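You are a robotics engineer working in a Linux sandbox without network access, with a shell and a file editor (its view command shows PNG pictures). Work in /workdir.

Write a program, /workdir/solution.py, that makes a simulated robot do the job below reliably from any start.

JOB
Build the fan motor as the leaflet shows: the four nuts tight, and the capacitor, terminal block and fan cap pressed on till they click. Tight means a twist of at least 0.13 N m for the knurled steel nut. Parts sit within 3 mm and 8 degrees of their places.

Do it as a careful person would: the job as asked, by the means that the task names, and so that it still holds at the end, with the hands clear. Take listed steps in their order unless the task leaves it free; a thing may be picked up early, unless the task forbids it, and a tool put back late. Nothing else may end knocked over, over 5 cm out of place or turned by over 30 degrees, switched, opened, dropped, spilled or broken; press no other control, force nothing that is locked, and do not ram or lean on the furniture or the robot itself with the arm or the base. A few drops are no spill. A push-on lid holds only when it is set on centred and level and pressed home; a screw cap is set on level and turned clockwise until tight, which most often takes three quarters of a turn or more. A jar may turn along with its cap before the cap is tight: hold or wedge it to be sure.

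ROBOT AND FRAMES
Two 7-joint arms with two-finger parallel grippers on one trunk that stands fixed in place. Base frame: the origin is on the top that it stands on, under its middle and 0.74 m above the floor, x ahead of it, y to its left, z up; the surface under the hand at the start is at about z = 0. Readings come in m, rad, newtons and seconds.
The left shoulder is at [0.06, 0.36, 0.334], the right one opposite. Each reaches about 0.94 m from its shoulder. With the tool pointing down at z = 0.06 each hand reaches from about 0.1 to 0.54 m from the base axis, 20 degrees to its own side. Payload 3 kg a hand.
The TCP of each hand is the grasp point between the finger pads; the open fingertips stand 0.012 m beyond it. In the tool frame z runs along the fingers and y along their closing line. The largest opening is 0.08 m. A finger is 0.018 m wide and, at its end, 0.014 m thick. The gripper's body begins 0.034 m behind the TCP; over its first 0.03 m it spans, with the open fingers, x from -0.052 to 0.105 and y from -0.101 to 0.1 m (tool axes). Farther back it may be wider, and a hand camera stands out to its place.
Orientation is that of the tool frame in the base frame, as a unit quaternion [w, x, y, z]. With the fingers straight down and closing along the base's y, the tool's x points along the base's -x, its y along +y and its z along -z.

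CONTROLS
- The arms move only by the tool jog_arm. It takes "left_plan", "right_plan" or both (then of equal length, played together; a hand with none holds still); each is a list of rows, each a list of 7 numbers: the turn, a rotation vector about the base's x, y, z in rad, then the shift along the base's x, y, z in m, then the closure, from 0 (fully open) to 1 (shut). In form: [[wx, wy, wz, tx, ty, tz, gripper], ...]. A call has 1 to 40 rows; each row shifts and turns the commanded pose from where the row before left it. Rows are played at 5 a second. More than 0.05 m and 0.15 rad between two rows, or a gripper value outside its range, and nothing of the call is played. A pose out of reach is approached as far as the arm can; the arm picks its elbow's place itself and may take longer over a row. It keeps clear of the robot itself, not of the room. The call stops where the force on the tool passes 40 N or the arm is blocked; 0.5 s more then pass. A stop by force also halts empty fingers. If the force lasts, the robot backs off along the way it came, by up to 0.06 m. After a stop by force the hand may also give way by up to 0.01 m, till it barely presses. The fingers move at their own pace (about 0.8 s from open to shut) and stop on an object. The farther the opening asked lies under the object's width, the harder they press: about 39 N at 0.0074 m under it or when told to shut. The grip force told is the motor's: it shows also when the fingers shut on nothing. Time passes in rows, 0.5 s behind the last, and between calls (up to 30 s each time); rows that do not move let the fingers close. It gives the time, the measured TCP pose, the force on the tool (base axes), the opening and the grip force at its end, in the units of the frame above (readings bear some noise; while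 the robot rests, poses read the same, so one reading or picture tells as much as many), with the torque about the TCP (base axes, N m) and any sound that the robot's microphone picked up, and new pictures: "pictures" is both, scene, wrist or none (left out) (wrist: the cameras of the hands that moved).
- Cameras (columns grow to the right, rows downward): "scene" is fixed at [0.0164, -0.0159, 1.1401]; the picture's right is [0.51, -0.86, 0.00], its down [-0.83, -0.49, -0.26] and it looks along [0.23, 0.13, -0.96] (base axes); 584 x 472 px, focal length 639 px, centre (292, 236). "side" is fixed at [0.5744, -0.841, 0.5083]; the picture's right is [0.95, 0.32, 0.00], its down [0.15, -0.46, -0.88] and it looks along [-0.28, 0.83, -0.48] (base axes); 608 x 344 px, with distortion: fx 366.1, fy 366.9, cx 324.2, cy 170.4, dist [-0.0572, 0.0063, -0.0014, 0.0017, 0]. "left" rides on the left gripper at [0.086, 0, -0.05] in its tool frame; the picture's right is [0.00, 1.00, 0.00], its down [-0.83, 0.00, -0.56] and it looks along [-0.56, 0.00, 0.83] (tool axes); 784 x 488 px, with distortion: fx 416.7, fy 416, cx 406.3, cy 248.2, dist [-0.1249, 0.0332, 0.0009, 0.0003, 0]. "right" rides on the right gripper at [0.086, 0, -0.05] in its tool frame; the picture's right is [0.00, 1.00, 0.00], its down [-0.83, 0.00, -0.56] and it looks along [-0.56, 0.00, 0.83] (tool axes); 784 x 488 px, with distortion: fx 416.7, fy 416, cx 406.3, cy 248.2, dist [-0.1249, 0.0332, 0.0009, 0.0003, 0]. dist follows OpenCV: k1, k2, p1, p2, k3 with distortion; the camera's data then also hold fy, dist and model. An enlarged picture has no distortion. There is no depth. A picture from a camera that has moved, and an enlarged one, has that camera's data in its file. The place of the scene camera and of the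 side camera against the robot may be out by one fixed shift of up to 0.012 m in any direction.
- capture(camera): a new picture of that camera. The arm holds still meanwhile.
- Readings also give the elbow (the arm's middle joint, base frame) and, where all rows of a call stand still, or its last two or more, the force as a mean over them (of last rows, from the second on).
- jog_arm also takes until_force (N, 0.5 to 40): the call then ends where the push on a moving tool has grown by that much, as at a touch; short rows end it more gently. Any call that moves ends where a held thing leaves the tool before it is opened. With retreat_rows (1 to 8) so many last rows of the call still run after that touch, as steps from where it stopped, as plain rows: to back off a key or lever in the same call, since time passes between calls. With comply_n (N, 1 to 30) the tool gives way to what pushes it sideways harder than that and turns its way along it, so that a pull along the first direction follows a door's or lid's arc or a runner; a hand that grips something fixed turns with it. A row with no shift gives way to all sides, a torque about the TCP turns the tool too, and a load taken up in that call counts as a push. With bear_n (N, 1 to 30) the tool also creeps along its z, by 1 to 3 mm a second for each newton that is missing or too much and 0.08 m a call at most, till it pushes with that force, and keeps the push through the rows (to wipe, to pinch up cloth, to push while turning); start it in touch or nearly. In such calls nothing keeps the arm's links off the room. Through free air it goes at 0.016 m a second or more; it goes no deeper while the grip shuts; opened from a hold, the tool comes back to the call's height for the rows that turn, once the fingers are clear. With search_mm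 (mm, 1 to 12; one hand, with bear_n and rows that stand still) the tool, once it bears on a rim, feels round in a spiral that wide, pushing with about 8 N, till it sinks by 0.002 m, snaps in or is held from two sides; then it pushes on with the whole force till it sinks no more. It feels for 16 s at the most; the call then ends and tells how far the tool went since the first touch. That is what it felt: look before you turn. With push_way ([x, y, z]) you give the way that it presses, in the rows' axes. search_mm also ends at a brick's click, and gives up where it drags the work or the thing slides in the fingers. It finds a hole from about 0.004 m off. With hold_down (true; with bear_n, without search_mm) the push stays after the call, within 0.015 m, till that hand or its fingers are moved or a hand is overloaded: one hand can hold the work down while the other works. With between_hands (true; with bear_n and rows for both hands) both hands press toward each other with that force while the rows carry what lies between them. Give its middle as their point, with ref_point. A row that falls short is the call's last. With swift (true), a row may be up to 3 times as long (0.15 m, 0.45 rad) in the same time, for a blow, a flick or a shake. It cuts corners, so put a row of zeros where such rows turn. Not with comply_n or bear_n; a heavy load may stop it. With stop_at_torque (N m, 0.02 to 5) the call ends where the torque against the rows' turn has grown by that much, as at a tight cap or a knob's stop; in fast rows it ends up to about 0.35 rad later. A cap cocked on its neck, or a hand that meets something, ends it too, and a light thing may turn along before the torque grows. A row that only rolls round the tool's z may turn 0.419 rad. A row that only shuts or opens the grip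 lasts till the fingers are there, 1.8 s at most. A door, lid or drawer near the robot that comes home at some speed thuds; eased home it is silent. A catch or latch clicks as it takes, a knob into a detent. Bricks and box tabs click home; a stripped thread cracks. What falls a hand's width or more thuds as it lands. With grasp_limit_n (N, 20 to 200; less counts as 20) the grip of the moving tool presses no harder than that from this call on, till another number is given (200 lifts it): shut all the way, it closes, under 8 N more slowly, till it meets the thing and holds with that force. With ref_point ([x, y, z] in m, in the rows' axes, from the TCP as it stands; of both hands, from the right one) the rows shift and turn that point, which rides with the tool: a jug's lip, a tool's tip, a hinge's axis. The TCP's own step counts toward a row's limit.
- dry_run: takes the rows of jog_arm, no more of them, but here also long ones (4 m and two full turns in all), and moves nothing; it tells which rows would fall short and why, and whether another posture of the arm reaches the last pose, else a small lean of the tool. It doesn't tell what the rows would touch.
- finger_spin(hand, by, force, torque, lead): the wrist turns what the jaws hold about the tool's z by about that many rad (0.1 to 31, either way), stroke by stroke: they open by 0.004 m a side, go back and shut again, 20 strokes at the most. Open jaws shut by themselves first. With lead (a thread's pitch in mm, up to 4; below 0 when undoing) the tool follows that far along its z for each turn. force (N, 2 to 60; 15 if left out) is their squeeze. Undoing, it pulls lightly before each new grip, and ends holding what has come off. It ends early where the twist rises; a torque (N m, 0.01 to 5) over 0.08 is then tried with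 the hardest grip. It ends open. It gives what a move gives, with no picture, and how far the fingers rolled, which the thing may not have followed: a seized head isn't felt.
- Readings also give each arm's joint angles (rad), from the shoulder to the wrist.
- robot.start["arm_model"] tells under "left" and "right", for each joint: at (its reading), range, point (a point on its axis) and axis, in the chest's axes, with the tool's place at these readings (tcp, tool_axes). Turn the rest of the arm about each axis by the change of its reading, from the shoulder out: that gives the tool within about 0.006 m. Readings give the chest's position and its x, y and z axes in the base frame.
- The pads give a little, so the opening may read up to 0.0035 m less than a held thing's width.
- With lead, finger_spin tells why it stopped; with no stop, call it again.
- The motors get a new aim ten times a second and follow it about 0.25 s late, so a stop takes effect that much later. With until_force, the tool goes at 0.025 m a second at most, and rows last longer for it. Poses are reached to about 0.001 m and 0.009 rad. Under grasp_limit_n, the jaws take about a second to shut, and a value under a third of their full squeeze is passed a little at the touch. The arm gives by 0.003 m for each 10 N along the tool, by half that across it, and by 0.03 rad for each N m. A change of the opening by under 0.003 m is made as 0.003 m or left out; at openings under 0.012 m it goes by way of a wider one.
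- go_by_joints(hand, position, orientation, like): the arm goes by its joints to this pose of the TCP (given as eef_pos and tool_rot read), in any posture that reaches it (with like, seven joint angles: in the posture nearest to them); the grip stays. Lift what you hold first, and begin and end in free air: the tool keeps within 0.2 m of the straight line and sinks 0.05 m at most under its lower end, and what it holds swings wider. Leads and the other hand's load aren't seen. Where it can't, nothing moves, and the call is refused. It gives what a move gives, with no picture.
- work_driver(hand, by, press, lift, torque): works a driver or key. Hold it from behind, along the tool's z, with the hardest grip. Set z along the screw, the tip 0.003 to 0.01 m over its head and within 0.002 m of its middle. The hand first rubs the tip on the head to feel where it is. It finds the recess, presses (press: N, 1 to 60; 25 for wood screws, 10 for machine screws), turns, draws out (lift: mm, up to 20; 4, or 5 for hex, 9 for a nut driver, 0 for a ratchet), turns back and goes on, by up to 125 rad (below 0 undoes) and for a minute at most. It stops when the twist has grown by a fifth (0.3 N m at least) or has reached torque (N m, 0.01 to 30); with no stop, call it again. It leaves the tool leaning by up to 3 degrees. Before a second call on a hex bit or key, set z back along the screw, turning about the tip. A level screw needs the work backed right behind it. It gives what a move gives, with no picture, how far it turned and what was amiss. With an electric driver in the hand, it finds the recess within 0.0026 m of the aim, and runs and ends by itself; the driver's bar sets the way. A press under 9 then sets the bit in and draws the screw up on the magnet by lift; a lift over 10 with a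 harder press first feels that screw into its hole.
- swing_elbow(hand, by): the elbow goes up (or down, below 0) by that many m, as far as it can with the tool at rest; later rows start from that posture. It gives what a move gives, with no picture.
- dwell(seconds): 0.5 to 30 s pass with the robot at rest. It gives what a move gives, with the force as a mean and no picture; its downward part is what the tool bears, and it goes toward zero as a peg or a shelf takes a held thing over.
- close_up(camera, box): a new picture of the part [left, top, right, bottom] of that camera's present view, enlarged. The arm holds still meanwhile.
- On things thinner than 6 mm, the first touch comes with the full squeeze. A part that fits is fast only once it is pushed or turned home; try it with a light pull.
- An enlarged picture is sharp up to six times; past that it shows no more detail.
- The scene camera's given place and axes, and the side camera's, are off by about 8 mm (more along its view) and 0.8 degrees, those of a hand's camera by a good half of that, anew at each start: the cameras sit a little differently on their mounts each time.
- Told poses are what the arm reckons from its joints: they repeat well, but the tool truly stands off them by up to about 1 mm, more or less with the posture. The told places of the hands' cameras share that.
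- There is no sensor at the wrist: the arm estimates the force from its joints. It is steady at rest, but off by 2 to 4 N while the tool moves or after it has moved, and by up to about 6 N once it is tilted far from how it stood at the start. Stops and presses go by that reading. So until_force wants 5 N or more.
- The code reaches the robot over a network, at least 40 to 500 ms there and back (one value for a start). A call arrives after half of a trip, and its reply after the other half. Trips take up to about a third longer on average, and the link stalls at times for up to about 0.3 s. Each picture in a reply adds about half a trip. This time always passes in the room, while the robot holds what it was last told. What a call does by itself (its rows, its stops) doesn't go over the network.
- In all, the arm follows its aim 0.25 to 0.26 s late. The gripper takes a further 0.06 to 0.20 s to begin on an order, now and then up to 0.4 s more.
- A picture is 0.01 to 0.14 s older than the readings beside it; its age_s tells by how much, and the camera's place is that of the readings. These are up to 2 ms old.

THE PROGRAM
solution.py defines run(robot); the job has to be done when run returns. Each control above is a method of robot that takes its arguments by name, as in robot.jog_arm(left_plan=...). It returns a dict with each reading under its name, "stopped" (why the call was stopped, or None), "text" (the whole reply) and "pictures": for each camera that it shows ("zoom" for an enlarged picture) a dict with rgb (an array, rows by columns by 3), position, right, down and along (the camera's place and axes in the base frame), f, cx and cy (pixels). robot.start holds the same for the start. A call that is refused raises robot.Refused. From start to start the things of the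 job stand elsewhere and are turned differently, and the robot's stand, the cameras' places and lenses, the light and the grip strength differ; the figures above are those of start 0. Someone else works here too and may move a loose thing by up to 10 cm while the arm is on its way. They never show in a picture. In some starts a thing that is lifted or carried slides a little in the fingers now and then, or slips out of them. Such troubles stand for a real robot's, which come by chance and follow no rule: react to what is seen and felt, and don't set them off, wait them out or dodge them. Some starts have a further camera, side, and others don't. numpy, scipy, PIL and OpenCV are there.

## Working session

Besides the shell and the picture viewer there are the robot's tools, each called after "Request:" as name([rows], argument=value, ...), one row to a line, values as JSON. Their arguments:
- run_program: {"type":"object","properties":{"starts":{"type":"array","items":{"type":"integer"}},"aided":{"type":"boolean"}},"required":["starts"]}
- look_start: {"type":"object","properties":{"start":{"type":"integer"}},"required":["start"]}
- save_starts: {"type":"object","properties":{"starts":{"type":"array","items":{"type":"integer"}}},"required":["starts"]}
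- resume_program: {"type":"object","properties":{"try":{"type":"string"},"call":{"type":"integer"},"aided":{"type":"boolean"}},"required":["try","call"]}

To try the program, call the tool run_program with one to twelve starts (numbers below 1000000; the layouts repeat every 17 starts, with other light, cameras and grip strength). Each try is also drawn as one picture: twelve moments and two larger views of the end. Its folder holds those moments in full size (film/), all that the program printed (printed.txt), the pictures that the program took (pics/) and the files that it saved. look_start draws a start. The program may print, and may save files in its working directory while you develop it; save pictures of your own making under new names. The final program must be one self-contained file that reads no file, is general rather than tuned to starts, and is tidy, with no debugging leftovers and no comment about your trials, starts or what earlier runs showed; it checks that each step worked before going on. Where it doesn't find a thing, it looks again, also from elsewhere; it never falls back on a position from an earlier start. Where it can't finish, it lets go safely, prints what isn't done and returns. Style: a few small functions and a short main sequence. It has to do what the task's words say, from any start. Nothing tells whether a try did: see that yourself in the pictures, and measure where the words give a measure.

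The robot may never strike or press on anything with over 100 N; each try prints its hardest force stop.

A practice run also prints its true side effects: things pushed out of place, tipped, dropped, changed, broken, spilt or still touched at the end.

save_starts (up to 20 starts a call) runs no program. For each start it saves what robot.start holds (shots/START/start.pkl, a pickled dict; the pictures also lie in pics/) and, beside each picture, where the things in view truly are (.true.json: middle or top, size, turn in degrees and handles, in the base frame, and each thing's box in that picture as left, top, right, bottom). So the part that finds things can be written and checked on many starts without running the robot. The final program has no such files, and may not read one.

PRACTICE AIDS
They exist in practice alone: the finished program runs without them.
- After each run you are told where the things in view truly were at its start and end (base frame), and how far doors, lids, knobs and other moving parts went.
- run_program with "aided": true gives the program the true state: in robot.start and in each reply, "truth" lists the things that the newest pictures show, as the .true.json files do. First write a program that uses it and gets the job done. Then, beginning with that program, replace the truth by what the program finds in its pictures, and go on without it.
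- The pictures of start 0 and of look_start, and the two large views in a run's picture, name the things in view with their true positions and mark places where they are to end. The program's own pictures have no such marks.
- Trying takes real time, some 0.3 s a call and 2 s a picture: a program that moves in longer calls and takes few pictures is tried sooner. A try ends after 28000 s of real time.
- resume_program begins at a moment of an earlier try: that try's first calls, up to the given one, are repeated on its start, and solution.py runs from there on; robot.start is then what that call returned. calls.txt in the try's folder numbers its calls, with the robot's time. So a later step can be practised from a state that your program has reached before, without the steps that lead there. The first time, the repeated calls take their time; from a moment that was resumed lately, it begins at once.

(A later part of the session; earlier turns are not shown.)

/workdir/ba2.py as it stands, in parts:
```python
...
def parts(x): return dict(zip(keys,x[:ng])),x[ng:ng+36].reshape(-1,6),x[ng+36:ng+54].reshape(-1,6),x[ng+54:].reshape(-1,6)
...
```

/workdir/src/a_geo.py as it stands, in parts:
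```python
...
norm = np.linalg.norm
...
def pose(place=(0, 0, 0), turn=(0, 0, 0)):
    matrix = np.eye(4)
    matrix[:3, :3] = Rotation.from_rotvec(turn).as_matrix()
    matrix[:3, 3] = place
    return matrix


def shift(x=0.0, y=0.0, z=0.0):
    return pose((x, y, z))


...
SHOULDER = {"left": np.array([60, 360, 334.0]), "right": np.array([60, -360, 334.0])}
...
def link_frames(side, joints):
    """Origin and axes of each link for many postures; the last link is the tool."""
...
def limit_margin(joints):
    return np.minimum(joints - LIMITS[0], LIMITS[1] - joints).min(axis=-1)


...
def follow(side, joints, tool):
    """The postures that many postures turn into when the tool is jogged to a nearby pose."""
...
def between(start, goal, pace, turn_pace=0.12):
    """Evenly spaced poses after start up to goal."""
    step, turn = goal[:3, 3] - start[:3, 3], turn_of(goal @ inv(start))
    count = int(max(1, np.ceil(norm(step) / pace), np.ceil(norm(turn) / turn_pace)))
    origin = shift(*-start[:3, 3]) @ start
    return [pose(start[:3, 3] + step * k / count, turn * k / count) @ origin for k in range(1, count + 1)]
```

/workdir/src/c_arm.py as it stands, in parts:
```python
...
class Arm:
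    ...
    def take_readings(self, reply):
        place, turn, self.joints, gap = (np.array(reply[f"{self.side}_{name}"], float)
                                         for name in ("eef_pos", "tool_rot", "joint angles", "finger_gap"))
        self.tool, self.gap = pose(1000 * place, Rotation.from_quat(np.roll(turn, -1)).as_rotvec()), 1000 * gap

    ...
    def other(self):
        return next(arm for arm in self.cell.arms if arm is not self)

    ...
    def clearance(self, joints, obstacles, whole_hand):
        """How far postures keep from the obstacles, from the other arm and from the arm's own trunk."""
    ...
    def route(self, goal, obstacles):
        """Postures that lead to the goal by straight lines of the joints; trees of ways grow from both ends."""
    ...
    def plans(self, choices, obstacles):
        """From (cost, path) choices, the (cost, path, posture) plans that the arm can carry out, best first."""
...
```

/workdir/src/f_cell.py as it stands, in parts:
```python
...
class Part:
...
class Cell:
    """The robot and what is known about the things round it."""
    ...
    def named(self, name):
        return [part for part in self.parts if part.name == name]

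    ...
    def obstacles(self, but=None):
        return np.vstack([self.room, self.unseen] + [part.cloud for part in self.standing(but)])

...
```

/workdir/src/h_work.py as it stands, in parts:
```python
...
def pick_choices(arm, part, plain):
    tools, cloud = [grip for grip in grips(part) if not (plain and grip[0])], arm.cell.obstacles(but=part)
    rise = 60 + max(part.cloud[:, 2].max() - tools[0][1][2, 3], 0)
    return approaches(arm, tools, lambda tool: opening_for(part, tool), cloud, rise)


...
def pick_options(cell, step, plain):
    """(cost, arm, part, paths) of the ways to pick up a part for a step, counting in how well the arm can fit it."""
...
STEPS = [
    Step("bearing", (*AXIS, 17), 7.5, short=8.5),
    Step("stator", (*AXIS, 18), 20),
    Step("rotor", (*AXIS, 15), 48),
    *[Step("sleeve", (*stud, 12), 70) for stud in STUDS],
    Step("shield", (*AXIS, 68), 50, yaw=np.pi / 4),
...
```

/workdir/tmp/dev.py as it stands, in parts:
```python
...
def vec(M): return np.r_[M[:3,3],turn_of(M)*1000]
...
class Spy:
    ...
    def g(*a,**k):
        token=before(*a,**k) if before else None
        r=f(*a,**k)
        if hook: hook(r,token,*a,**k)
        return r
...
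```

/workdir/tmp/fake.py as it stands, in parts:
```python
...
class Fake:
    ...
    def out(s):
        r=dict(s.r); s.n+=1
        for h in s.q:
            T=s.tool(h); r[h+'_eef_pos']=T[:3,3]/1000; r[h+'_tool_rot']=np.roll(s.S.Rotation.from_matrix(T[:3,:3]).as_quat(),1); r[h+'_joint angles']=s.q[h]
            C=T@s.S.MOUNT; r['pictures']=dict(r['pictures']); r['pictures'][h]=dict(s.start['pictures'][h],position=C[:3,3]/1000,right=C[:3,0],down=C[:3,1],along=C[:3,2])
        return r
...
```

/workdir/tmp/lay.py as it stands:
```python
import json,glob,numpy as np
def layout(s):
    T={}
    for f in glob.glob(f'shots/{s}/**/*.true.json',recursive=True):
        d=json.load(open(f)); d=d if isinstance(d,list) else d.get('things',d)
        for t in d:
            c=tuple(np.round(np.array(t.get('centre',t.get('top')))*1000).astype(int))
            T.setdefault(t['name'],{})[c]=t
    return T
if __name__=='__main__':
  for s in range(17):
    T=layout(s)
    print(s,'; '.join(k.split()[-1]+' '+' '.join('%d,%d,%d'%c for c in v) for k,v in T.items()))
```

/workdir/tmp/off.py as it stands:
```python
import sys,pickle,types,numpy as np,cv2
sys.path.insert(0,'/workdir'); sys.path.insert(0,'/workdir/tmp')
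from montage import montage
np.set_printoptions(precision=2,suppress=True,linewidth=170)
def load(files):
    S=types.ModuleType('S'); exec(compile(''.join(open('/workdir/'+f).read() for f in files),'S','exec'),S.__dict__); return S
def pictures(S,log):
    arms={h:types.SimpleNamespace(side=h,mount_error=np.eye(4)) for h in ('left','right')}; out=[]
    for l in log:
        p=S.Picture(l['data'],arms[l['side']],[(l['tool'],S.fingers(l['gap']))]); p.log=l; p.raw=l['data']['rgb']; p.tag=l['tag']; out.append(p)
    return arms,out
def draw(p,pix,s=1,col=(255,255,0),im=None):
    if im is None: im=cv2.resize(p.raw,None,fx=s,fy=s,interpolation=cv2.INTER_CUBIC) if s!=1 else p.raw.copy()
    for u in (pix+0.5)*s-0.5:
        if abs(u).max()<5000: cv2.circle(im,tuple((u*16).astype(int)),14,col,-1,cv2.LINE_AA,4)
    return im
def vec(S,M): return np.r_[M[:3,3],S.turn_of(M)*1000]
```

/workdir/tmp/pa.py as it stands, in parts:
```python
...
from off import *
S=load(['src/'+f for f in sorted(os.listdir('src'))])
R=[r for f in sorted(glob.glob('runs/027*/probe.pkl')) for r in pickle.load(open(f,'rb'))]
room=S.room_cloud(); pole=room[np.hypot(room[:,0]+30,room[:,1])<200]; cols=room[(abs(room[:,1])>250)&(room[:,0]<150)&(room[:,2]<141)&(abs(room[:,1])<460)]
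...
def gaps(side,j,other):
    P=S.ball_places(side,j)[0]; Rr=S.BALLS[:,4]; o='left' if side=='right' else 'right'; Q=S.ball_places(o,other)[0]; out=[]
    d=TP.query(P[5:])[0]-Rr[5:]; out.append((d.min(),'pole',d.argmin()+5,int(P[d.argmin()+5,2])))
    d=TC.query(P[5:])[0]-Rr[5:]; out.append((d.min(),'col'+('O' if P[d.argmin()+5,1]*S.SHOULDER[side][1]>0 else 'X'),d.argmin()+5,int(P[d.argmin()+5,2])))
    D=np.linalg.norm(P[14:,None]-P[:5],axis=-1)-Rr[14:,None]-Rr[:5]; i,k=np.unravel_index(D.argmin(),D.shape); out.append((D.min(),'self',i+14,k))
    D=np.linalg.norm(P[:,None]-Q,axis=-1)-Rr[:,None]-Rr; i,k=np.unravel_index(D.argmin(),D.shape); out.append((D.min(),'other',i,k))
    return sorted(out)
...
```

```bash
cd /workdir && cat > tmp/pb.py <<'EOF'
from pa import *
rows=[]
for r in R:
    if 'stop' not in r or not r['goes']: continue
    ref=[g for g in r['goes'] if g[1]!='ok']; ok=[g for g in r['goes'] if g[1]=='ok']
    j0=ok[0][2] if ok else r['from']; p0=S.link_frames(r['side'],j0)[-1][0][0]; p1=S.link_frames(r['side'],r['stop'][0])[-1][0][0]
    went=np.linalg.norm(p1-p0); g=gaps(r['side'],r['stop'][0],r['other'])
    go=gaps(r['side'],ok[0][0],r['other']) if ok else None
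    rows.append((g[0][1],g[0][2],g[0][3],g[0][0],went,len(ref),go[0] if go else None,r['z'],g[1],str(r['stop'][1])[30:60],np.abs(ok[0][0]-ok[0][2]).max() if ok else 0))
for r in sorted(rows,key=lambda r:(r[0],r[1],r[3])):
    if r[4]<37 or r[5]: print(r[0],r[1],r[2],'jog %.0f'%r[3],'went %.0f'%r[4],'| refused',r[5],'ok at',r[6] and '%.0f %s %d'%r[6][:3],'z',r[7],'| 2nd %.0f %s %d'%r[8][:3],r[9],'%.2f'%r[10])
print('free:',sorted([(r[0],int(r[1]),round(r[3])) for r in rows if r[4]>=37 and not r[5]]))
EOF
cd tmp && sed -i "s#'runs/027#'/workdir/runs/027#; s#os.listdir('src')#os.listdir('/workdir/src')#" pa.py && python3 pb.py | cut -c1-900
```

```text
colX 21 105 jog 7 went 1 | refused 1 ok at 6 colX 21 z 40 | 2nd 20 other 18  0.01
colX 21 115 jog 8 went 2 | refused 6 ok at 9 colX 21 z 70 | 2nd 39 other 21  0.01
colX 21 90 jog 9 went 1 | refused 2 ok at 10 colX 21 z 25 | 2nd 53 other 18  0.06
colX 21 79 jog 9 went 2 | refused 4 ok at 12 colX 21 z 25 | 2nd 45 pole 18  0.04
colX 21 80 jog 9 went 1 | refused 3 ok at 10 colX 21 z 25 | 2nd 46 pole 10  0.03
colX 21 105 jog 10 went 2 | refused 5 ok at 12 colX 21 z 40 | 2nd 44 other 21  0.00
colX 21 91 jog 10 went 2 | refused 3 ok at 12 colX 21 z 25 | 2nd 40 other 18  0.02
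colX 21 97 jog 11 went 3 | refused 6 ok at 13 colX 21 z 40 | 2nd 49 other 21  0.00
colX 21 90 jog 11 went 1 | refused 4 ok at 12 colX 21 z 25 | 2nd 44 other 18  0.06
colX 21 116 jog 13 went 0 | refused 7 ok at 12 colX 21 z 70 | 2nd 46 other 21  0.00
colX 21 131 jog 13 went 3 | refused 7 ok at 16 colX 21 z 70 | 2nd 41 other 21  0.01
colX 21 94 jog 14 went 1 | refused 4 ok at 15 colX 21 z 40 | 2nd 56 other 21  0.01
colX 21 130 jog 14 went 0 | refused 7 ok at 15 colX 21 z 70 | 2nd 42 other 21  0.00
colX 21 115 jog 16 went 1 | refused 8 ok at 17 colX 21 z 70 | 2nd 48 other 21  0.01
colX 25 106 jog 4 went 1 | refused 0 ok at 5 colX 25 z 40 | 2nd 18 other 18  0.00
colX 25 106 jog 10 went 5 | refused 4 ok at 13 colX 25 z 40 | 2nd 45 other 25  0.00
colX 25 82 jog 13 went 4 | refused 4 ok at 15 colX 25 z 25 | 2nd 27 pole 16  0.01
colX 25 86 jog 13 went 1 | refused 4 ok at 13 colX 25 z 25 | 2nd 57 other 25  0.00
colX 25 98 jog 13 went 3 | refused 5 ok at 14 colX 25 z 40 | 2nd 41 pole 10  0.00
colX 25 115 jog 16 went 2 | refused 9 ok at 19 colX 25 z 70 | 2nd 33 other 15  0.00
colX 25 174 jog 19 went 2 | refused 10 ok at 19 colX 25 z 120 | 2nd 33 other 25  0.00
colX 26 175 jog 15 went 36 | refused 12 ok at 21 other 16 z 120 | 2nd 16 other 19  0.03
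colX 26 126 jog 17 went 3 | refused 8 ok at 19 colX 26 z 70 | 2nd 24 other 16  0.00
colX 27 126 jog 8 went 25 | refused 6 ok at 20 other 16 z 120 | 2nd 17 other 16  0.01
other 15 4 jog 6 went 40 | refused 3 ok at 6 other 14 z 70 | 2nd 17 colX 26  0.07
other 16 4 jog 5 went 26 | refused 2 ok at 6 other 16 z 70 | 2nd 17 colX 26  0.00
other 16 4 jog 5 went 16 | refused 4 ok at 13 other 16 z 120 | 2nd 57 colX 21  0.01
other 16 4 jog 6 went 6 | refused 2 ok at 7 other 16 z 70 | 2nd 18 colX 27  0.00
other 16 4 jog 9 went 4 | refused 4 ok at 11 other 16 z 70 | 2nd 13 colX 21  0.01
other 16 4 jog 12 went 15 | refused 6 ok at 13 other 16 z 120 | 2nd 25 colX 21  0.01
other 16 4 jog 14 went 31 | refused 3 ok at 8 other 16 z 120 | 2nd 50 colX 26  0.00
other 16 4 jog 14 went 41 | refused 14 ok at None z 200 | 2nd 46 pole 10  0.00
other 16 4 jog 16 went 41 | refused 5 ok at 13 other 16 z 120 | 2nd 33 colX 25  0.00
other 16 4 jog 16 went 37 | refused 5 ok at 11 other 16 z 120 | 2nd 31 colX 26  0.03
other 16 4 jog 16 went 40 | refused 4 ok at 12 other 16 z 120 | 2nd 53 colX 22  0.04
other 16 4 jog 18 went 41 | refused 5 ok at 16 other 16 z 120 | 2nd 77 colX 21  0.04
other 16 4 jog 22 went 40 | refused 6 ok at 19 other 16 z 120 | 2nd 34 colX 21  0.01
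other 16 4 jog 26 went 40 | refused 9 ok at 22 other 16 z 200 | 2nd 95 colX 29  0.04
other 16 4 jog 27 went 40 | refused 11 ok at 25 other 16 z 200 | 2nd 110 colX 26  0.05
other 16 4 jog 28 went 40 | refused 14 ok at None z 200 | 2nd 99 colX 29  0.00
other 16 4 jog 28 went 40 | refused 11 ok at 27 other 16 z 200 | 2nd 112 colX 29  0.06
other 18 4 jog -1 went 17 | refused 0 ok at -3 pole 11 z 25 | 2nd -0 pole 11  0.04
other 18 4 jog -0 went 10 | refused 0 ok at 8 other 18 z 40 | 2nd 53 colX 20  0.01
other 18 4 jog 4 went 2 | refused 2 ok at 5 other 18 z 70 | 2nd 56 colX 23  0.03
other 18 4 jog 6 went 3 | refused 3 ok at 9 other 18 z 70 | 2nd 18 colX 25  0.00
other 18 4 jog 11 went 1 | refused 3 ok at 12 other 18 z 120 | 2nd 64 colX 26  0.00
other 18 4 jog 16 went 38 | refused 6 ok at 19 other 16 z 120 | 2nd 33 colX 21  0.01
other 19 4 jog 10 went 3 | refused 4 ok at 13 other 19 z 200 | 2nd 53 pole 14  0.00
other 19 4 jog 10 went 4 | refused 4 ok at 13 other 19 z 120 | 2nd 12 colX 26  0.01
other 19 4 jog 11 went 2 | refused 4 ok at 12 other 19 z 120 | 2nd 24 colX 26  0.00
other 19 4 jog 11 went 1 | refused 4 ok at 12 other 19 z 120 | 2nd 34 colX 21  0.00
other 19 4 jog 12 went 2 | refused 5 ok at 15 other 19 z 200 | 2nd 108 pole 14  0.01
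other 20 4 jog 8 went 38 | refused 12 ok at 29 other 16 z 200 | 2nd 56 colX 27  0.05
other 20 4 jog 13 went 1 | refused 4 ok at 13 other 20 z 200 | 2nd 46 colX 27  0.00
other 21 0 jog 2 went 39 | refused 6 ok at 15 other 16 z 120 | 2nd 9 colX 21  0.00
other 21 4 jog 5 went 2 | refused 4 ok at 7 other 21 z 200 | 2nd 62 colX 27  0.02
other 21 0 jog 10 went 37 | refused 8 ok at 16 other 16 z 120 | 2nd 11 colX 21  0.00
other 21 4 jog 14 went 1 | refused 5 ok at 14 other 21 z 200 | 2nd 100 colX 27  0.01
other 21 4 jog 14 went 2 | refused 6 ok at 15 other 21 z 200 | 2nd 89 pole 14  0.01
other 25 4 jog -6 went 10 | refused 0 ok at -0 other 25 z 200 | 2nd 46 colX 29  0.01
other 25 0 jog 5 went 32 | refused 9 ok at 20 other 16 z 120 | 2nd 9 colX 25  0.01
other 25 0 jog 7 went 34 | refused 7 ok at 16 other 16 z 120 | 2nd 11 colX 25  0.01
other 25 4 jog 18 went 4 | refused 7 ok at 20 other 25 z 200 | 2nd 31 pole 14  0.09
other 25 4 jog 19 went 26 | refused 13 ok at 28 other 16 z 200 | 2nd 96 colX 25  0.00
other 26 4 jog -5 went 2 | refused 0 ok at -3 other 26 z 200 | 2nd 76 colX 29  0.01
other 26 4 jog -4 went 7 | refused 0 ok at -1 other 26 z 200 | 2nd 67 pole 16  0.01
other 26 4 jog 2 went 1 | refused 1 ok at 3 other 26 z 200 | 2nd 57 colX 29  0.03
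other 26 4 jog 4 went 2 | refused 3 ok at 5 other 26 z 200 | 2nd 88 colX 29  0.00
other 26 4 jog 6 went 1 | refused 2 ok at 6 other 26 z 200 | 2nd 96 colX 29  0.03
pole 10 487 jog 5 went 3 | refused 5 ok at 7 pole 10 z 40 | 2nd 13 colX 21  0.01
pole 11 478 jog -19 went 28 | refused 0 ok at 0 pole 11 z 25 | 2nd 14 colX 25  0.00
pole 11 485 jog -18 went 2 | refused 4 ok at -7 pole 11 z 25 | 2nd 10 colX 25  0.05
pole 11 499 jog -9 went 23 | refused 0 ok at -2 pole 11 z 25 | 2nd 5 colX 25  0.01
pole 13 503 jog 6 went 17 | refused 8 ok at -0 pole 13 z 200 | 2nd 12 other 19  0.01
pole 14 461 jog -30 went 27 | refused 0 ok at -15 pole 16 z 120 | 2nd 126 colX 25  0.01
pole 14 429 jog -30 went 34 | refused 0 ok at -18 pole 13 z 120 | 2nd 107 colX 26  0.01
pole 14 428 jog -15 went 20 | refused 0 ok at -12 pole 14 z 120 | 2nd 145 self 17  0.01
pole 15 483 jog -20 went 26 | refused 0 ok at -7 pole 15 z 200 | 2nd 124 other 18  0.04
pole 15 456 jog -4 went 3 | refused 9 ok at -5 pole 15 z 200 | 2nd 22 other 21  0.02
pole 16 435 jog -30 went 19 | refused 0 ok at -13 pole 16 z 200 | 2nd 131 self 21  0.01
pole 16 276 jog -27 went 26 | refused 0 ok at -12 pole 21 z 70 | 2nd 114 colX 26  0.01
pole 16 438 jog -26 went 37 | refused 0 ok at 2 pole 15 z 200 | 2nd 135 self 25  0.02
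pole 16 229 jog -26 went 19 | refused 0 ok at -10 pole 16 z 70 | 2nd 147 colX 25  the arm was blocked (forearm  0.01
pole 16 276 jog -24 went 33 | refused 0 ok at -11 pole 26 z 70 | 2nd 137 colX 25  0.04
pole 16 296 jog -22 went 24 | refused 0 ok at -11 pole 16 z 120 | 2nd 143 other 20  the arm was blocked (forearm  0.02
pole 16 361 jog -22 went 27 | refused 0 ok at -11 pole 16 z 200 | 2nd 14 other 21  0.01
pole 16 303 jog -18 went 2 | refused 0 ok at -14 pole 16 z 70 | 2nd 55 other 18  0.04
pole 16 435 jog -17 went 11 | refused 0 ok at -10 pole 29 z 200 | 2nd 121 self 17  0.02
pole 16 217 jog -14 went 13 | refused 0 ok at -0 pole 16 z 40 | 2nd 93 colX 25 the arm was blocked (arm near  0.01
pole 16 196 jog 15 went 1 | refused 6 ok at 12 colX 29 z 40 | 2nd 107 colX 25  the force on the tool changed 0.34
pole 18 396 jog -30 went 17 | refused 0 ok at -13 pole 18 z 200 | 2nd 97 self 15  0.09
pole 18 286 jog -20 went 14 | refused 0 ok at -12 pole 18 z 120 | 2nd 84 self 15  0.02
pole 21 86 jog -38 went 35 | refused 0 ok at -11 pole 22 z 25 | 2nd 120 colX 25  0.00
pole 21 185 jog -24 went 26 | refused 0 ok at -11 pole 16 z 120 | 2nd 149 colX 26  0.01
pole 21 185 jog -21 went 13 | refused 0 ok at -11 pole 21 z 120 | 2nd 84 self 15  0.00
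pole 21 136 jog -20 went 35 | refused 0 ok at -10 pole 21 z 70 | 2nd 100 colX 26  0.01
pole 21 174 jog -18 went 34 | refused 0 ok at -10 pole 27 z 120 | 2nd 95 self 17  0.01
pole 21 106 jog -0 went 1 | refused 0 ok at -1 pole 21 z 40 | 2nd 129 self 14  the force on the tool changed 0.03
pole 23 115 jog -30 went 21 | refused 0 ok at -11 pole 22 z 70 | 2nd 105 other 16  0.01
pole 23 265 jog -10 went 28 | refused 0 ok at -9 pole 16 z 200 | 2nd 137 other 21  0.03
pole 24 126 jog -30 went 34 | refused 0 ok at -13 pole 24 z 70 | 2nd 120 other 18  0.01
pole 24 91 jog -26 went 33 | refused 0 ok at -10 pole 25 z 25 | 2nd 140 colO 17 : the force on the tool change 0.01
pole 24 115 jog -24 went 30 | refused 0 ok at -11 pole 24 z 70 | 2nd 107 other 16  0.02
pole 25 257 jog -31 went 21 | refused 0 ok at -13 pole 25 z 200 | 2nd 131 other 21  0.01
pole 25 186 jog -17 went 34 | refused 0 ok at -14 pole 16 z 120 | 2nd 77 self 17  0.02
pole 25 186 jog -15 went 28 | refused 0 ok at -10 pole 29 z 120 | 2nd 146 self 17  0.02
pole 25 103 jog 5 went 1 | refused 0 ok at 1 pole 25 z 40 | 2nd 173 self 14  the force on the tool changed 0.04
pole 25 72 jog 18 went 3 | refused 0 ok at 21 pole 25 z 25 | 2nd 112 other 18 the force on the tool changed  0.02
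pole 26 149 jog -28 went 16 | refused 0 ok at -14 pole 26 z 70 | 2nd 89 other 18  0.04
pole 26 120 jog -28 went 23 | refused 0 ok at -17 pole 26 z 25 | 2nd 138 other 16  0.01
pole 26 290 jog -27 went 15 | refused 0 ok at -14 pole 26 z 200 | 2nd 115 other 25  0.01
pole 26 279 jog -27 went 25 | refused 0 ok at -11 pole 26 z 200 | 2nd 106 self 17  0.01
pole 26 279 jog -26 went 24 | refused 0 ok at -10 pole 26 z 200 | 2nd 135 other 25  0.07
pole 26 199 jog -24 went 14 | refused 0 ok at -11 pole 26 z 120 | 2nd 76 self 17  0.05
pole 26 296 jog -21 went 23 | refused 0 ok at 0 pole 26 z 200 | 2nd 99 other 18  0.01
pole 26 145 jog -14 went 4 | refused 0 ok at -11 pole 26 z 120 | 2nd 112 colX 25  0.02
pole 26 136 jog -12 went 3 | refused 1 ok at -13 pole 26 z 40 | 2nd 68 other 18  0.04
pole 27 31 jog -18 went 28 | refused 0 ok at 6 pole 27 z 25 | 2nd 62 other 18  0.06
pole 28 127 jog -11 went 26 | refused 0 ok at -11 pole 28 z 120 | 2nd 87 self 15  0.02
self 18 4 jog 12 went 1 | refused 7 ok at 12 self 18 z 170 | 2nd 69 colO 25  0.01
self 18 2 jog 15 went 4 | refused 8 ok at 16 self 18 z 90 | 2nd 52 pole 10  0.01
self 19 2 jog 2 went 6 | refused 2 ok at 5 self 19 z 210 | 2nd 75 colO 26  0.01
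self 26 4 jog -5 went 10 | refused 1 ok at -2 self 26 z 210 | 2nd 61 colO 27  0.06
free: [('other', 16, 5), ('pole', 11, -31), ('pole', 12, -35), ('pole', 13, -8), ('pole', 14, -28), ('pole', 14, -26), ('pole', 14, -15), ('pole', 15, -32), ('pole', 15, -19), ('pole', 15, -18), ('pole', 16, -31), ('pole', 16, -29), ('pole', 16, -29), ('pole', 16, -29), ('pole', 16, -29), ('pole', 16, -28), ('pole', 16, -28), ('pole', 16, -27), ('pole', 16, -27), ('pole', 16, -27), ('pole', 16, -27), ('pole', 16, -27), ('pole', 16, -27), ('pole', 16, -26), ('pole', 16, -26), ('pole', 16, -26), ('pole', 16, -25), ('pole', 16, -25), ('pole', 16, -25), ('pole', 16, -24), ('pole', 16, -24), ('pole', 16, -23), ('pole', 16, -23), ('pole', 16, -21), ('pole', 16, -21), ('pole', 16, -15), ('pole', 19, 4), ('pole', 21, -37), ('pole', 21, -37), ('pole', 21, -37), ('pole', 21, -37), ('pole', 21, -36), ('pole', 21, -36), ('pole', 21, -34), ('pole', 21, -34), ('pole', 21, -33), ('pole', 21, -31), ('po
```

```bash
cd /workdir/tmp && cat > pc.py <<'EOF'
from pa import *
from fake import Fake
import json
def cell_from(run,state,st):
    r=Fake(S,st); cell=S.Cell(r); z=pickle.load(open(f'/workdir/runs/{run}/{state}','rb'))
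    cell.room=pickle.load(open(glob.glob(f'/workdir/runs/{run}/state*_0bearing.pkl')[0],'rb'))['room'].astype(float)
    cell.flat,cell.unseen,cell.done=z['flat'],np.zeros((0,3)),S.STEPS[:z['done']]
    for k,f,b in z['parts']: p=S.Part(k,f); p.built=b; cell.parts.append(p)
    for a in cell.arms:
        a.told_mount,a.mount_error,a.parked=z['arms'][a.side]; a.calibrated=True; r.q[a.side]=a.parked
        if a.side==z['at_work']: cell.at_work=a
    for a in cell.arms: a.take_readings(r.out())
    r.cell=cell
    return r,cell
if __name__=='__main__':
  for run,state,q,k in (('026_start22','state416_13block.pkl',[1.03,.12,.05,2.67,-.01,.5,-1.76],13),('026_start17','state213_6sleeve.pkl',[.53,.18,.04,2.75,-.04,.45,1.23],6)):
    r,cell=cell_from(run,state,5); arm=cell.at_work; arm.joints=np.array(q); tree=S.cKDTree(cell.obstacles())
    for plain in (True,False):
      for c,a,p,ch in S.pick_options(cell,S.STEPS[k],plain)[:1]:
        cost,path,j=a.plans(ch,tree)[0]; route=a.route(j,tree); print(run,plain,a.side,p.middle,path[0][:3,3],'cost',cost)
        for s,g in zip([a.joints,*route],route):
            for t in np.linspace(0,1,9): x=s+t*(g-s); print('  ',x,'lim %.2f'%S.limit_margin(x),S.link_frames(a.side,x)[-1][0][0].round(),*['%.0f %s %d %d|'%u for u in gaps(a.side,x,a.other.parked)[:2]])
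EOF
OMP_NUM_THREADS=1 python3 pc.py
```

```text
026_start22 False left [109.7  -92.08   8.15] [ 134.24 -136.05  210.  ] cost 8.433029489754725
   [ 1.03  0.12  0.05  2.67 -0.01  0.5  -1.76] lim 0.36 [241.  19.  88.] 91 pole 16 306| 199 colO 25 163|
   [ 1.07  0.13  0.04  2.6   0.01  0.58 -1.9 ] lim 0.43 [235.  -4.  99.] 91 pole 16 318| 190 other 18 4|
   [ 1.12  0.14  0.04  2.53  0.02  0.67 -2.04] lim 0.50 [227. -26. 112.] 88 pole 15 390| 165 other 18 4|
   [ 1.16  0.15  0.03  2.46  0.04  0.75 -2.18] lim 0.57 [217. -48. 125.] 86 pole 15 404| 140 other 18 4|
   [ 1.2   0.16  0.03  2.39  0.05  0.84 -2.32] lim 0.64 [204. -68. 140.] 83 pole 14 463| 115 other 18 4|
   [ 1.25  0.17  0.02  2.31  0.07  0.92 -2.46] lim 0.72 [190. -88. 156.] 76 pole 14 477| 91 other 19 4|
   [ 1.29  0.18  0.02  2.24  0.08  1.01 -2.6 ] lim 0.79 [ 173. -106.  173.] 65 other 21 4| 71 pole 14 491|
   [ 1.34  0.19  0.01  2.17  0.1   1.09 -2.74] lim 0.86 [ 154. -122.  191.] 42 other 21 4| 68 pole 14 505|
   [ 1.38  0.2   0.01  2.1   0.12  1.17 -2.88] lim 0.76 [ 134. -136.  210.] 23 other 20 4| 64 pole 14 520|
026_start17 True left [254.3  355.16  32.84] [254.19 355.27 120.86] cost 4.923170866733423
   [ 0.53  0.18  0.04  2.75 -0.04  0.45  1.23] lim 0.28 [342. 178.  50.] 163 colO 21 130| 179 self 14 4|
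   [ 0.62  0.15 -0.03  2.75  0.11  0.41  1.24] lim 0.28 [357. 164.  65.] 173 colO 21 140| 193 self 17 1|
   [ 0.71  0.11 -0.11  2.74  0.25  0.37  1.26] lim 0.29 [372. 151.  81.] 184 colO 21 151| 195 self 17 3|
   [ 0.8   0.08 -0.18  2.74  0.4   0.34  1.27] lim 0.29 [386. 140.  98.] 193 self 17 2| 196 colO 21 163|
   [ 0.89  0.04 -0.26  2.73  0.55  0.3   1.28] lim 0.30 [398. 130. 116.] 190 self 17 2| 209 colO 21 175|
   [ 0.98  0.01 -0.33  2.73  0.69  0.26  1.3 ] lim 0.30 [409. 122. 134.] 186 self 17 2| 222 colO 21 188|
   [ 1.07 -0.03 -0.41  2.73  0.84  0.22  1.31] lim 0.30 [417. 116. 151.] 182 self 17 2| 232 pole 10 652|
   [ 1.16 -0.06 -0.48  2.72  0.99  0.19  1.32] lim 0.31 [423. 112. 166.] 178 self 17 2| 238 pole 10 655|
   [ 1.25 -0.1  -0.56  2.72  1.13  0.15  1.34] lim 0.31 [426. 110. 178.] 174 self 17 2| 242 colO 5 443|
   [ 1.25 -0.1  -0.56  2.72  1.13  0.15  1.34] lim 0.31 [426. 110. 178.] 174 self 17 2| 242 colO 5 443|
   [ 1.28 -0.13 -0.64  2.74  1.29  0.07  1.33] lim 0.29 [436. 149. 178.] 161 self 17 2| 241 colO 5 443|
   [ 1.31 -0.16 -0.72  2.77  1.44 -0.01  1.32] lim 0.26 [437. 190. 175.] 142 self 18 2| 241 colO 5 442|
   [ 1.34 -0.19 -0.8   2.79  1.6  -0.09  1.32] lim 0.24 [428. 231. 167.] 116 self 18 2| 227 colO 21 222|
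   [ 1.37 -0.22 -0.88  2.82  1.75 -0.16  1.31] lim 0.21 [410. 270. 157.] 90 self 18 2| 210 colO 21 215|
   [ 1.4  -0.26 -0.96  2.84  1.91 -0.24  1.3 ] lim 0.19 [382. 303. 145.] 67 self 18 2| 187 colO 22 207|
   [ 1.43 -0.29 -1.04  2.87  2.06 -0.32  1.29] lim 0.16 [345. 329. 134.] 46 self 18 2| 154 colO 23 197|
   [ 1.45 -0.32 -1.12  2.89  2.22 -0.4   1.29] lim 0.14 [302. 347. 125.] 27 self 18 2| 115 colO 24 189|
   [ 1.48 -0.35 -1.2   2.91  2.37 -0.48  1.28] lim 0.09 [254. 355. 121.] 11 self 19 2| 73 colO 25 186|
026_start17 False left [254.3  355.16  32.84] [344.72 355.61 210.  ] cost 4.88055153995625
   [ 0.53  0.18  0.04  2.75 -0.04  0.45  1.23] lim 0.28 [342. 178.  50.] 163 colO 21 130| 179 self 14 4|
   [ 0.46  0.15  0.04  2.72 -0.03  0.58  1.08] lim 0.31 [352. 200.  63.] 171 colO 21 145| 188 self 14 4|
   [ 0.39  0.12  0.04  2.69 -0.03  0.71  0.92] lim 0.34 [359. 224.  78.] 181 colO 21 160| 196 self 14 4|
   [ 0.32  0.08  0.04  2.66 -0.02  0.85  0.77] lim 0.37 [363. 247.  95.] 185 colO 26 170| 204 self 14 4|
   [ 0.24  0.05  0.04  2.63 -0.01  0.98  0.62] lim 0.40 [365. 271. 115.] 182 colO 26 195| 199 self 26 1|
   [ 0.17  0.02  0.05  2.6  -0.01  1.11  0.46] lim 0.43 [363. 293. 136.] 184 colO 26 221| 190 self 26 1|
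   [ 0.1  -0.01  0.05  2.57 -0.    1.24  0.31] lim 0.46 [360. 315. 159.] 185 self 26 1| 190 colO 26 249|
   [ 0.03 -0.04  0.05  2.54  0.01  1.37  0.15] lim 0.49 [353. 336. 183.] 184 self 26 1| 198 colO 27 193|
   [-0.04 -0.08  0.05  2.51  0.01  1.51  0.  ] lim 0.52 [345. 356. 210.] 178 self 26 3| 198 colO 28 215|
```

```bash
cd /workdir/runs && grep -A16 "STEP 1 stator" 026_start27/log.txt | cut -c1-250; echo;  grep -A14 "STEP 16" 026_start24/log.txt | cut -c1-250; grep -B3 -A6 "other arm" 026_start24/log.txt | cut -c1-250 | head -20; grep -h "cand cap" 026_start24/log.txt | head -3
```

```text
[88 192s cpu77 w487] STEP 1 stator
[94 207s cpu82 w515] PICK left stator [217.02 398.66  22.86] top [247.65 415.14 175.  ] tool [  214.58   399.25    40.68   392.9  -2605.15   206.93] [-1.46 -1.31  1.32  2.88  0.91  1.76 -0.91]
[95 207s cpu82 w517]   see recognise stator fit 0.94 like 0.72 clear 1.0 [ 220.55  399.62    2.32   -3.07 -149.65   -0.06] ERR[-0.9  0.7 -1.9]t9
[97 209s cpu82 w521]   see refine stator fit 0.77 like 0.67 clear 1.0 [ 220.57  399.67    2.16   -1.14 -150.37    0.07] d [ 0.01  0.01 -0.16] ERR[-0.9  0.7 -2.1]t9
[98 212s cpu82 w525]    > jog_arm {'until_force': 8} left hand out of reach, approached as far as the arm can: row 11 (row 11: the arm would meet the robot's body; short by 0.005 m and 0.0 rad)
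[98 212s cpu82 w525] TROUBLE the fingers met something on the way to the stator in build advance take_part pick
[100 217s cpu82 w532]    > jog_arm {'until_force': 12} left hand out of reach, approached as far as the arm can: row 21 (row 21: the arm would meet the robot's body; short by 0.003 m and 0.0 rad)
[101 218s cpu86 w540] TROUBLE the stator is out of reach in run build advance take_part
[103 224s cpu90 w551] TROUBLE the stator is out of reach in run build advance take_part
[105 229s cpu94 w562] TROUBLE the stator is out of reach in run build advance take_part
[107 235s cpu98 w573] TROUBLE the stator is out of reach in run build advance take_part
[109 240s cpu102 w585] TROUBLE the stator is out of reach in run build advance take_part
[111 246s cpu107 w596] TROUBLE the stator is out of reach in run build advance take_part
[113 252s cpu111 w608] TROUBLE the stator is out of reach in run build advance take_part
[115 258s cpu115 w619] TROUBLE the stator is out of reach in run build advance take_part
[117 264s cpu120 w632] TROUBLE the stator is out of reach in run build advance take_part
[119 270s cpu123 w642] TROUBLE the stator is out of reach in run build advance take_part

[690 2674s cpu297 w8050] STEP 16 cap
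[693 2684s cpu302 w8068] PICK right cap [ 174.89 -375.7     9.07] top [ 206.49 -394.01  115.  ] tool [  177.07  -376.98    22.85  -605.76 -2263.47  -262.83] [ 1.55  0.58 -1.69  2.92  0.65  1.35 -0.41]
[694 2684s cpu302 w8070]   see recognise cap fit 0.94 like 0.9 clear 1.0 [ 174.79 -375.82   -1.      3.26    5.58  -99.99] ERR[-199.2 -215.8  -30. ]t0
[694 2684s cpu302 w8070] TROUBLE the cap needs another approach in advance take_part pick aim
[697 2689s cpu306 w8082] TROUBLE the cap is out of reach in run build advance take_part
[699 2695s cpu310 w8093] TROUBLE the cap is out of reach in run build advance take_part
[701 2700s cpu314 w8104] TROUBLE the cap is out of reach in run build advance take_part
[703 2706s cpu318 w8114] TROUBLE the cap is out of reach in run build advance take_part
[705 2712s cpu321 w8126] TROUBLE the cap is out of reach in run build advance take_part
[707 2717s cpu325 w8137] TROUBLE the cap is out of reach in run build advance take_part
[709 2722s cpu329 w8147] TROUBLE the cap is out of reach in run build advance take_part
[711 2728s cpu334 w8159] TROUBLE the cap is out of reach in run build advance take_part
[713 2734s cpu338 w8169] TROUBLE the cap is out of reach in run build advance take_part
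[715 2740s cpu342 w8180] TROUBLE the cap is out of reach in run build advance take_part
[717 2746s cpu346 w8192] TROUBLE the cap is out of reach in run build advance take_part
[373 1062s cpu202 w2813]    > jog_arm {'until_force': 12} right hand out of reach, approached as far as the arm can: row 9 (row 9: the arm would meet the robot's body; short by 0.005 m and 0.0 rad)
[382 1084s cpu209 w2853] PICK left nut [ 319.49 -435.87   10.43] top [ 320.12 -403.13  210.  ] tool [ 319.54 -433.36   21.14 2888.54  379.21  -50.31] [ 0.6   1.32  1.33  1.07 -1.24  1.26 -1.25]
[383 1084s cpu209 w2855]   see recognise nut fit 0.92 like 0.79 clear 1.0 [ 318.89 -433.38    4.43   -6.16    0.16   -0.28] ERR[-0.1  0.7 -2.1]t0
[384 1085s cpu210 w2857]    > jog_arm  left hand out of reach, approached as far as the arm can: row 2 (row 2: the arm would meet the other arm; short by 0.012 m and 0.017 rad)
[385 1086s cpu210 w2859]    > jog_arm  left hand out of reach, approached as far as the arm can: row 1 (row 1: the arm would meet the other arm; short by 0.023 m and 0.035 rad)
[385 1086s cpu210 w2859] TROUBLE the left hand fell short in advance take_part pick move
[388 1088s cpu215 w2875]    > REFUSED go_by_joints it found no way there; nothing moved
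[395 1108s cpu218 w2901] PICK right nut [ 318.89 -433.34   10.93] top [ 367.02 -446.1   210.  ] tool [ 318.89 -433.28   21.93 2716.37 1567.78   -5.04] [-1.18 -0.87  1.04  2.87  0.87  1.03  1.19]
[396 1108s cpu218 w2902]   see recognise nut fit 0.95 like 0.77 clear 1.0 [ 319.19 -433.97    5.91   -3.87   -2.92  199.72] ERR[ 0.2  0.  -0.6]t0
[398 1110s cpu218 w2907]   see refine nut fit 0.84 like 0.76 clear 1.0 [ 318.96 -433.98    6.34    3.3   -12.69  199.77] d [-0.29 -0.06  0.43] ERR[-0.1 -0.  -0.2]t0
[400 1113s cpu218 w2913]   see refine nut fit 0.48 like 0.62 clear 1.0 [ 319.39 -433.61    6.69   11.59   -0.54  199.78] d [0.51 0.32 0.36] ERR[0.4 0.3 0.2]t0
[53 100s cpu46 w264]   cand cap 0.76@[ 175. -376.    9.]
[53 100s cpu66 w336]   cand capacitor 0.60@[ 128. -495.   14.]
```

```bash
cd /workdir/tmp && cat > pd.py <<'EOF'
from pa import *
src={}
for st in range(17):
    f=f'/workdir/tmp/found{st}.pkl'
    g=glob.glob(f'/workdir/runs/026_start{st+17}/state*_0bearing.pkl')
    if g: z=pickle.load(open(g[0],'rb')); src[st]=dict(parts=[(k,f) for k,f,b in z['parts']],room=z['room'].astype(float),flat=z['flat'])
    elif os.path.exists(f): src[st]=pickle.load(open(f,'rb'))
print(sorted(src))
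for st,F in src.items():
    pickle.dump(F,open(f'/workdir/tmp/found{st}.pkl','wb'))
    out=[]
    for n,f in F['parts']:
        m=S.Part(n,f).middle; d=min(np.linalg.norm(m[:2]-s[:2]) for s in S.SHOULDER.values())
        if d<200 or np.hypot(*m[:2])<150: out.append(f'{n}({m[0]:.0f},{m[1]:.0f}) d{d:.0f}')
    print(st,*out)
import lay
for st in (14,16):
    L=lay.layout(st); print(st,[(k,[tuple(int(x) for x in np.array(t['centre'][:2])*1000) for t in v.values()]) for k,v in L.items()])
EOF
python3 pd.py; ls ../shots
```

```text
[0, 1, 2, 3, 4, 5, 6, 7, 8, 9, 10, 11, 12, 13, 15]
0 sleeve(252,415) d200 sleeve(254,355) d194
1 sleeve(200,273) d165 sleeve(204,333) d147 sleeve(209,392) d153 nut(215,-310) d163 nut(60,-210) d150 nut(177,-272) d146 capacitor(129,5) d362
2
3 shield(233,-343) d174 nut(99,-177) d187
4 fan(258,-379) d199 sleeve(211,250) d186 sleeve(209,310) d157 sleeve(206,428) d161 sleeve(206,370) d147 nut(177,-221) d182 nut(215,-263) d183
5 sleeve(221,347) d161 sleeve(218,287) d174 block(110,-92) d272 nut(215,-359) d155 capacitor(104,-172) d193
6 sleeve(219,240) d199 sleeve(214,300) d165 sleeve(203,421) d156 sleeve(208,362) d148 nut(129,-217) d159 nut(216,-261) d185
7 cap(175,-376) d116 nut(117,-225) d146 capacitor(128,-495) d151
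8 sleeve(250,322) d194 cap(127,-209) d165
9 stator(34,177) d184 sleeve(219,265) d185 sleeve(219,325) d163 sleeve(220,385) d162 nut(217,-315) d164 capacitor(72,-79) d281
10 stator(217,399) d162 block(105,-178) d188 nut(135,9) d359 capacitor(144,-229) d156 rotor(151,235) d155
11 sleeve(210,258) d182 sleeve(211,439) d170 sleeve(211,318) d157 sleeve(211,377) d152 block(228,-293) d180 nut(216,-260) d185 capacitor(133,-186) d188
12 rotor(80,224) d137
13 sleeve(249,311) d196 sleeve(255,371) d196
15 sleeve(251,351) d192 sleeve(245,291) d198 cap(226,-250) d199
14 []
16 []
0
1
10
11
12
13
14
15
16
2
3
4
5
6
7
8
9
```

```bash
cd /workdir/tmp && cat lay.py | head -30; python3 - <<'EOF'
import json,glob,numpy as np
for st in (14,16):
    T={}
    for f in glob.glob(f'/workdir/shots/{st}/pics/*.true.json'):
        d=json.load(open(f)); d=d.get('things',d) if isinstance(d,dict) else d
        for t in d:
            c=t.get('centre') or t.get('middle')
            if c: T[(t['name'],)+tuple(int(x*1000) for x in c)]=t.get('tilt')
    print(st,T)
EOF
ls ../shots/14 ../shots/14/pics; ls -d ../runs/*start14 ../runs/*start16
```

```text
import json,glob,numpy as np
def layout(s):
    T={}
    for f in glob.glob(f'shots/{s}/**/*.true.json',recursive=True):
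        d=json.load(open(f)); d=d if isinstance(d,list) else d.get('things',d)
        for t in d:
            c=tuple(np.round(np.array(t.get('centre',t.get('top')))*1000).astype(int))
            T.setdefault(t['name'],{})[c]=t
    return T
if __name__=='__main__':
  for s in range(17):
    T=layout(s)
    print(s,'; '.join(k.split()[-1]+' '+' '.join('%d,%d,%d'%c for c in v) for k,v in T.items()))
14 {('motor base', 346, 80, 41): 0, ('ball bearing', 346, 388, 17): 0, ('ball bearing', 345, 308, 17): 0, ('small wound stator', 435, 452, 29): 0, ('rotor', 365, 210, 52): 0, ('distance sleeve', 267, 439, 34): 0, ('distance sleeve', 266, 379, 34): 0, ('distance sleeve', 266, 319, 34): 0, ('distance sleeve', 265, 259, 34): 0, ('end shield', 417, -90, 15): 0, ('white fan', 433, -240, 14): 0, ('knurled steel nut', 196, 24, 7): 0, ('knurled steel nut', 336, -273, 13): 0, ('knurled steel nut', 177, 131, 7): 0, ('knurled steel nut', 265, -260, 13): 0, ('capacitor', 298, -140, 19): 90}
16 {('motor base', 344, -14, 41): 0, ('ball bearing', 326, 273, 17): 0, ('ball bearing', 322, 194, 17): 0, ('small wound stator', 196, 421, 23): 0, ('rotor', 452, 37, 52): 0, ('distance sleeve', 249, 328, 34): 0, ('distance sleeve', 246, 268, 34): 0, ('distance sleeve', 243, 208, 34): 0, ('distance sleeve', 239, 148, 34): 0, ('end shield', 438, -223, 15): 0, ('white fan', 419, -407, 14): 0, ('knurled steel nut', 337, -182, 13): 0, ('knurled steel nut', 86, -190, 7): 0, ('knurled steel nut', 300, -270, 13): 0, ('knurled steel nut', 267, -378, 13): 0, ('capacitor', 239, 1, 13): 90}
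../shots/14:
pics
start.pkl

../shots/14/pics:
000_left.json
000_left.png
000_left.true.json
000_right.json
000_right.png
000_right.true.json
000_scene.json
000_scene.png
000_scene.true.json
000_side.json
000_side.png
000_side.true.jsonls: cannot access '../runs/*start14': No such file or directory
ls: cannot access '../runs/*start16': No such file or directory
```

```bash
cd /workdir/tmp && cat > pe.py <<'EOF'
from pc import *
import time
for run,state,q,side,k,fr in (('026_start24','state690_16cap.pkl',[1.55,.58,-1.69,2.92,.65,1.35,-.41],'right',16,[174.79,-375.82,-1.,3.26,5.58,-99.99]),('026_start27','state088_1stator.pkl',[-1.46,-1.31,1.32,2.88,.91,1.76,-.91],'left',1,[220.57,399.67,2.16,-1.14,-150.37,0.07])):
    r,cell=cell_from(run,state,5); arm=[a for a in cell.arms if a.side==side][0]; cell.at_work=arm
    p=cell.named(S.STEPS[k].name)[0]; print(S.vec if 0 else '',vec(S,p.frame)); p.frame=S.pose(fr[:3],np.array(fr[3:])/1000); tree=S.cKDTree(cell.obstacles())
    print('top',['%.0f %s %d %d|'%u for u in gaps(side,np.array(q),arm.other.parked)[:3]])
    for a in cell.arms:
        ch=S.pick_choices(a,p,False); pl=a.plans(ch,tree); print(a.side,len(ch),len(pl))
        for cost,path,j in pl[:4]:
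            jj=j[None]
            for t in S.between(path[0],path[1],20)+S.between(path[1],path[2],20): jj,ok=S.follow(a.side,jj,t)
            t0=time.time(); rt=a.route(j,tree); a0=a.joints; a.joints=np.array(q); rt2=a is arm and a.route(j,tree); a.joints=a0
            print('   %.1f'%cost,path[0][:3,3],path[2][:3,2],jj[0],['%.0f %s %d %d'%u for u in gaps(a.side,jj[0],a.other.parked)[:2]],'route',rt and len(rt),rt2 and len(rt2))
    j=np.array(q)[None]; T=np.eye(4); tip,ax=S.link_frames(side,j)[-1]; T[:3,:3]=ax[0]; T[:3,3]=tip[0]
    for t in S.between(T,S.shift(z=170-T[2,3])@T,10): j,ok=S.follow(side,j,t); print(ok,j[0],arm.clearance(j,tree,True),['%.0f %s %d %d'%u for u in gaps(side,j[0],arm.other.parked)[:2]])
EOF
OMP_NUM_THREADS=1 python3 pe.py
```

```text
 [ 174.82 -375.64    2.07    7.94   10.89   -0.  ]
top ['42 self 26 1|', '43 colO 27 120|', '167 pole 7 543|']
left 16 0
right 32 0
[ True] [ 1.6   0.61 -1.75  2.92  0.64  1.39 -0.41] [38.74] ['39 self 26 2', '43 colO 27 129']
[ True] [ 1.64  0.64 -1.8   2.92  0.63  1.43 -0.42] [31.76] ['32 self 26 2', '43 colO 27 138']
[ True] [ 1.68  0.67 -1.84  2.92  0.62  1.47 -0.42] [25.06] ['25 self 26 2', '43 colO 27 147']
[ True] [ 1.71  0.7  -1.88  2.92  0.61  1.51 -0.43] [18.68] ['19 self 26 2', '45 colO 27 156']
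[ True] [ 1.74  0.73 -1.92  2.91  0.6   1.55 -0.43] [12.64] ['13 self 26 2', '48 colO 27 166']
[ True] [ 1.76  0.75 -1.96  2.91  0.58  1.59 -0.43] [7.01] ['7 self 26 2', '52 colO 27 175']
 [ 219.34  397.65   -0.    -33.81 -105.49 -201.39]
top ['24 self 26 4|', '53 pole 7 398|', '103 colO 28 183|']
left 120 0
right 24 0
[ True] [-1.46 -1.3   1.34  2.88  0.93  1.75 -0.91] [27.62] ['28 self 26 4', '54 pole 7 399']
```

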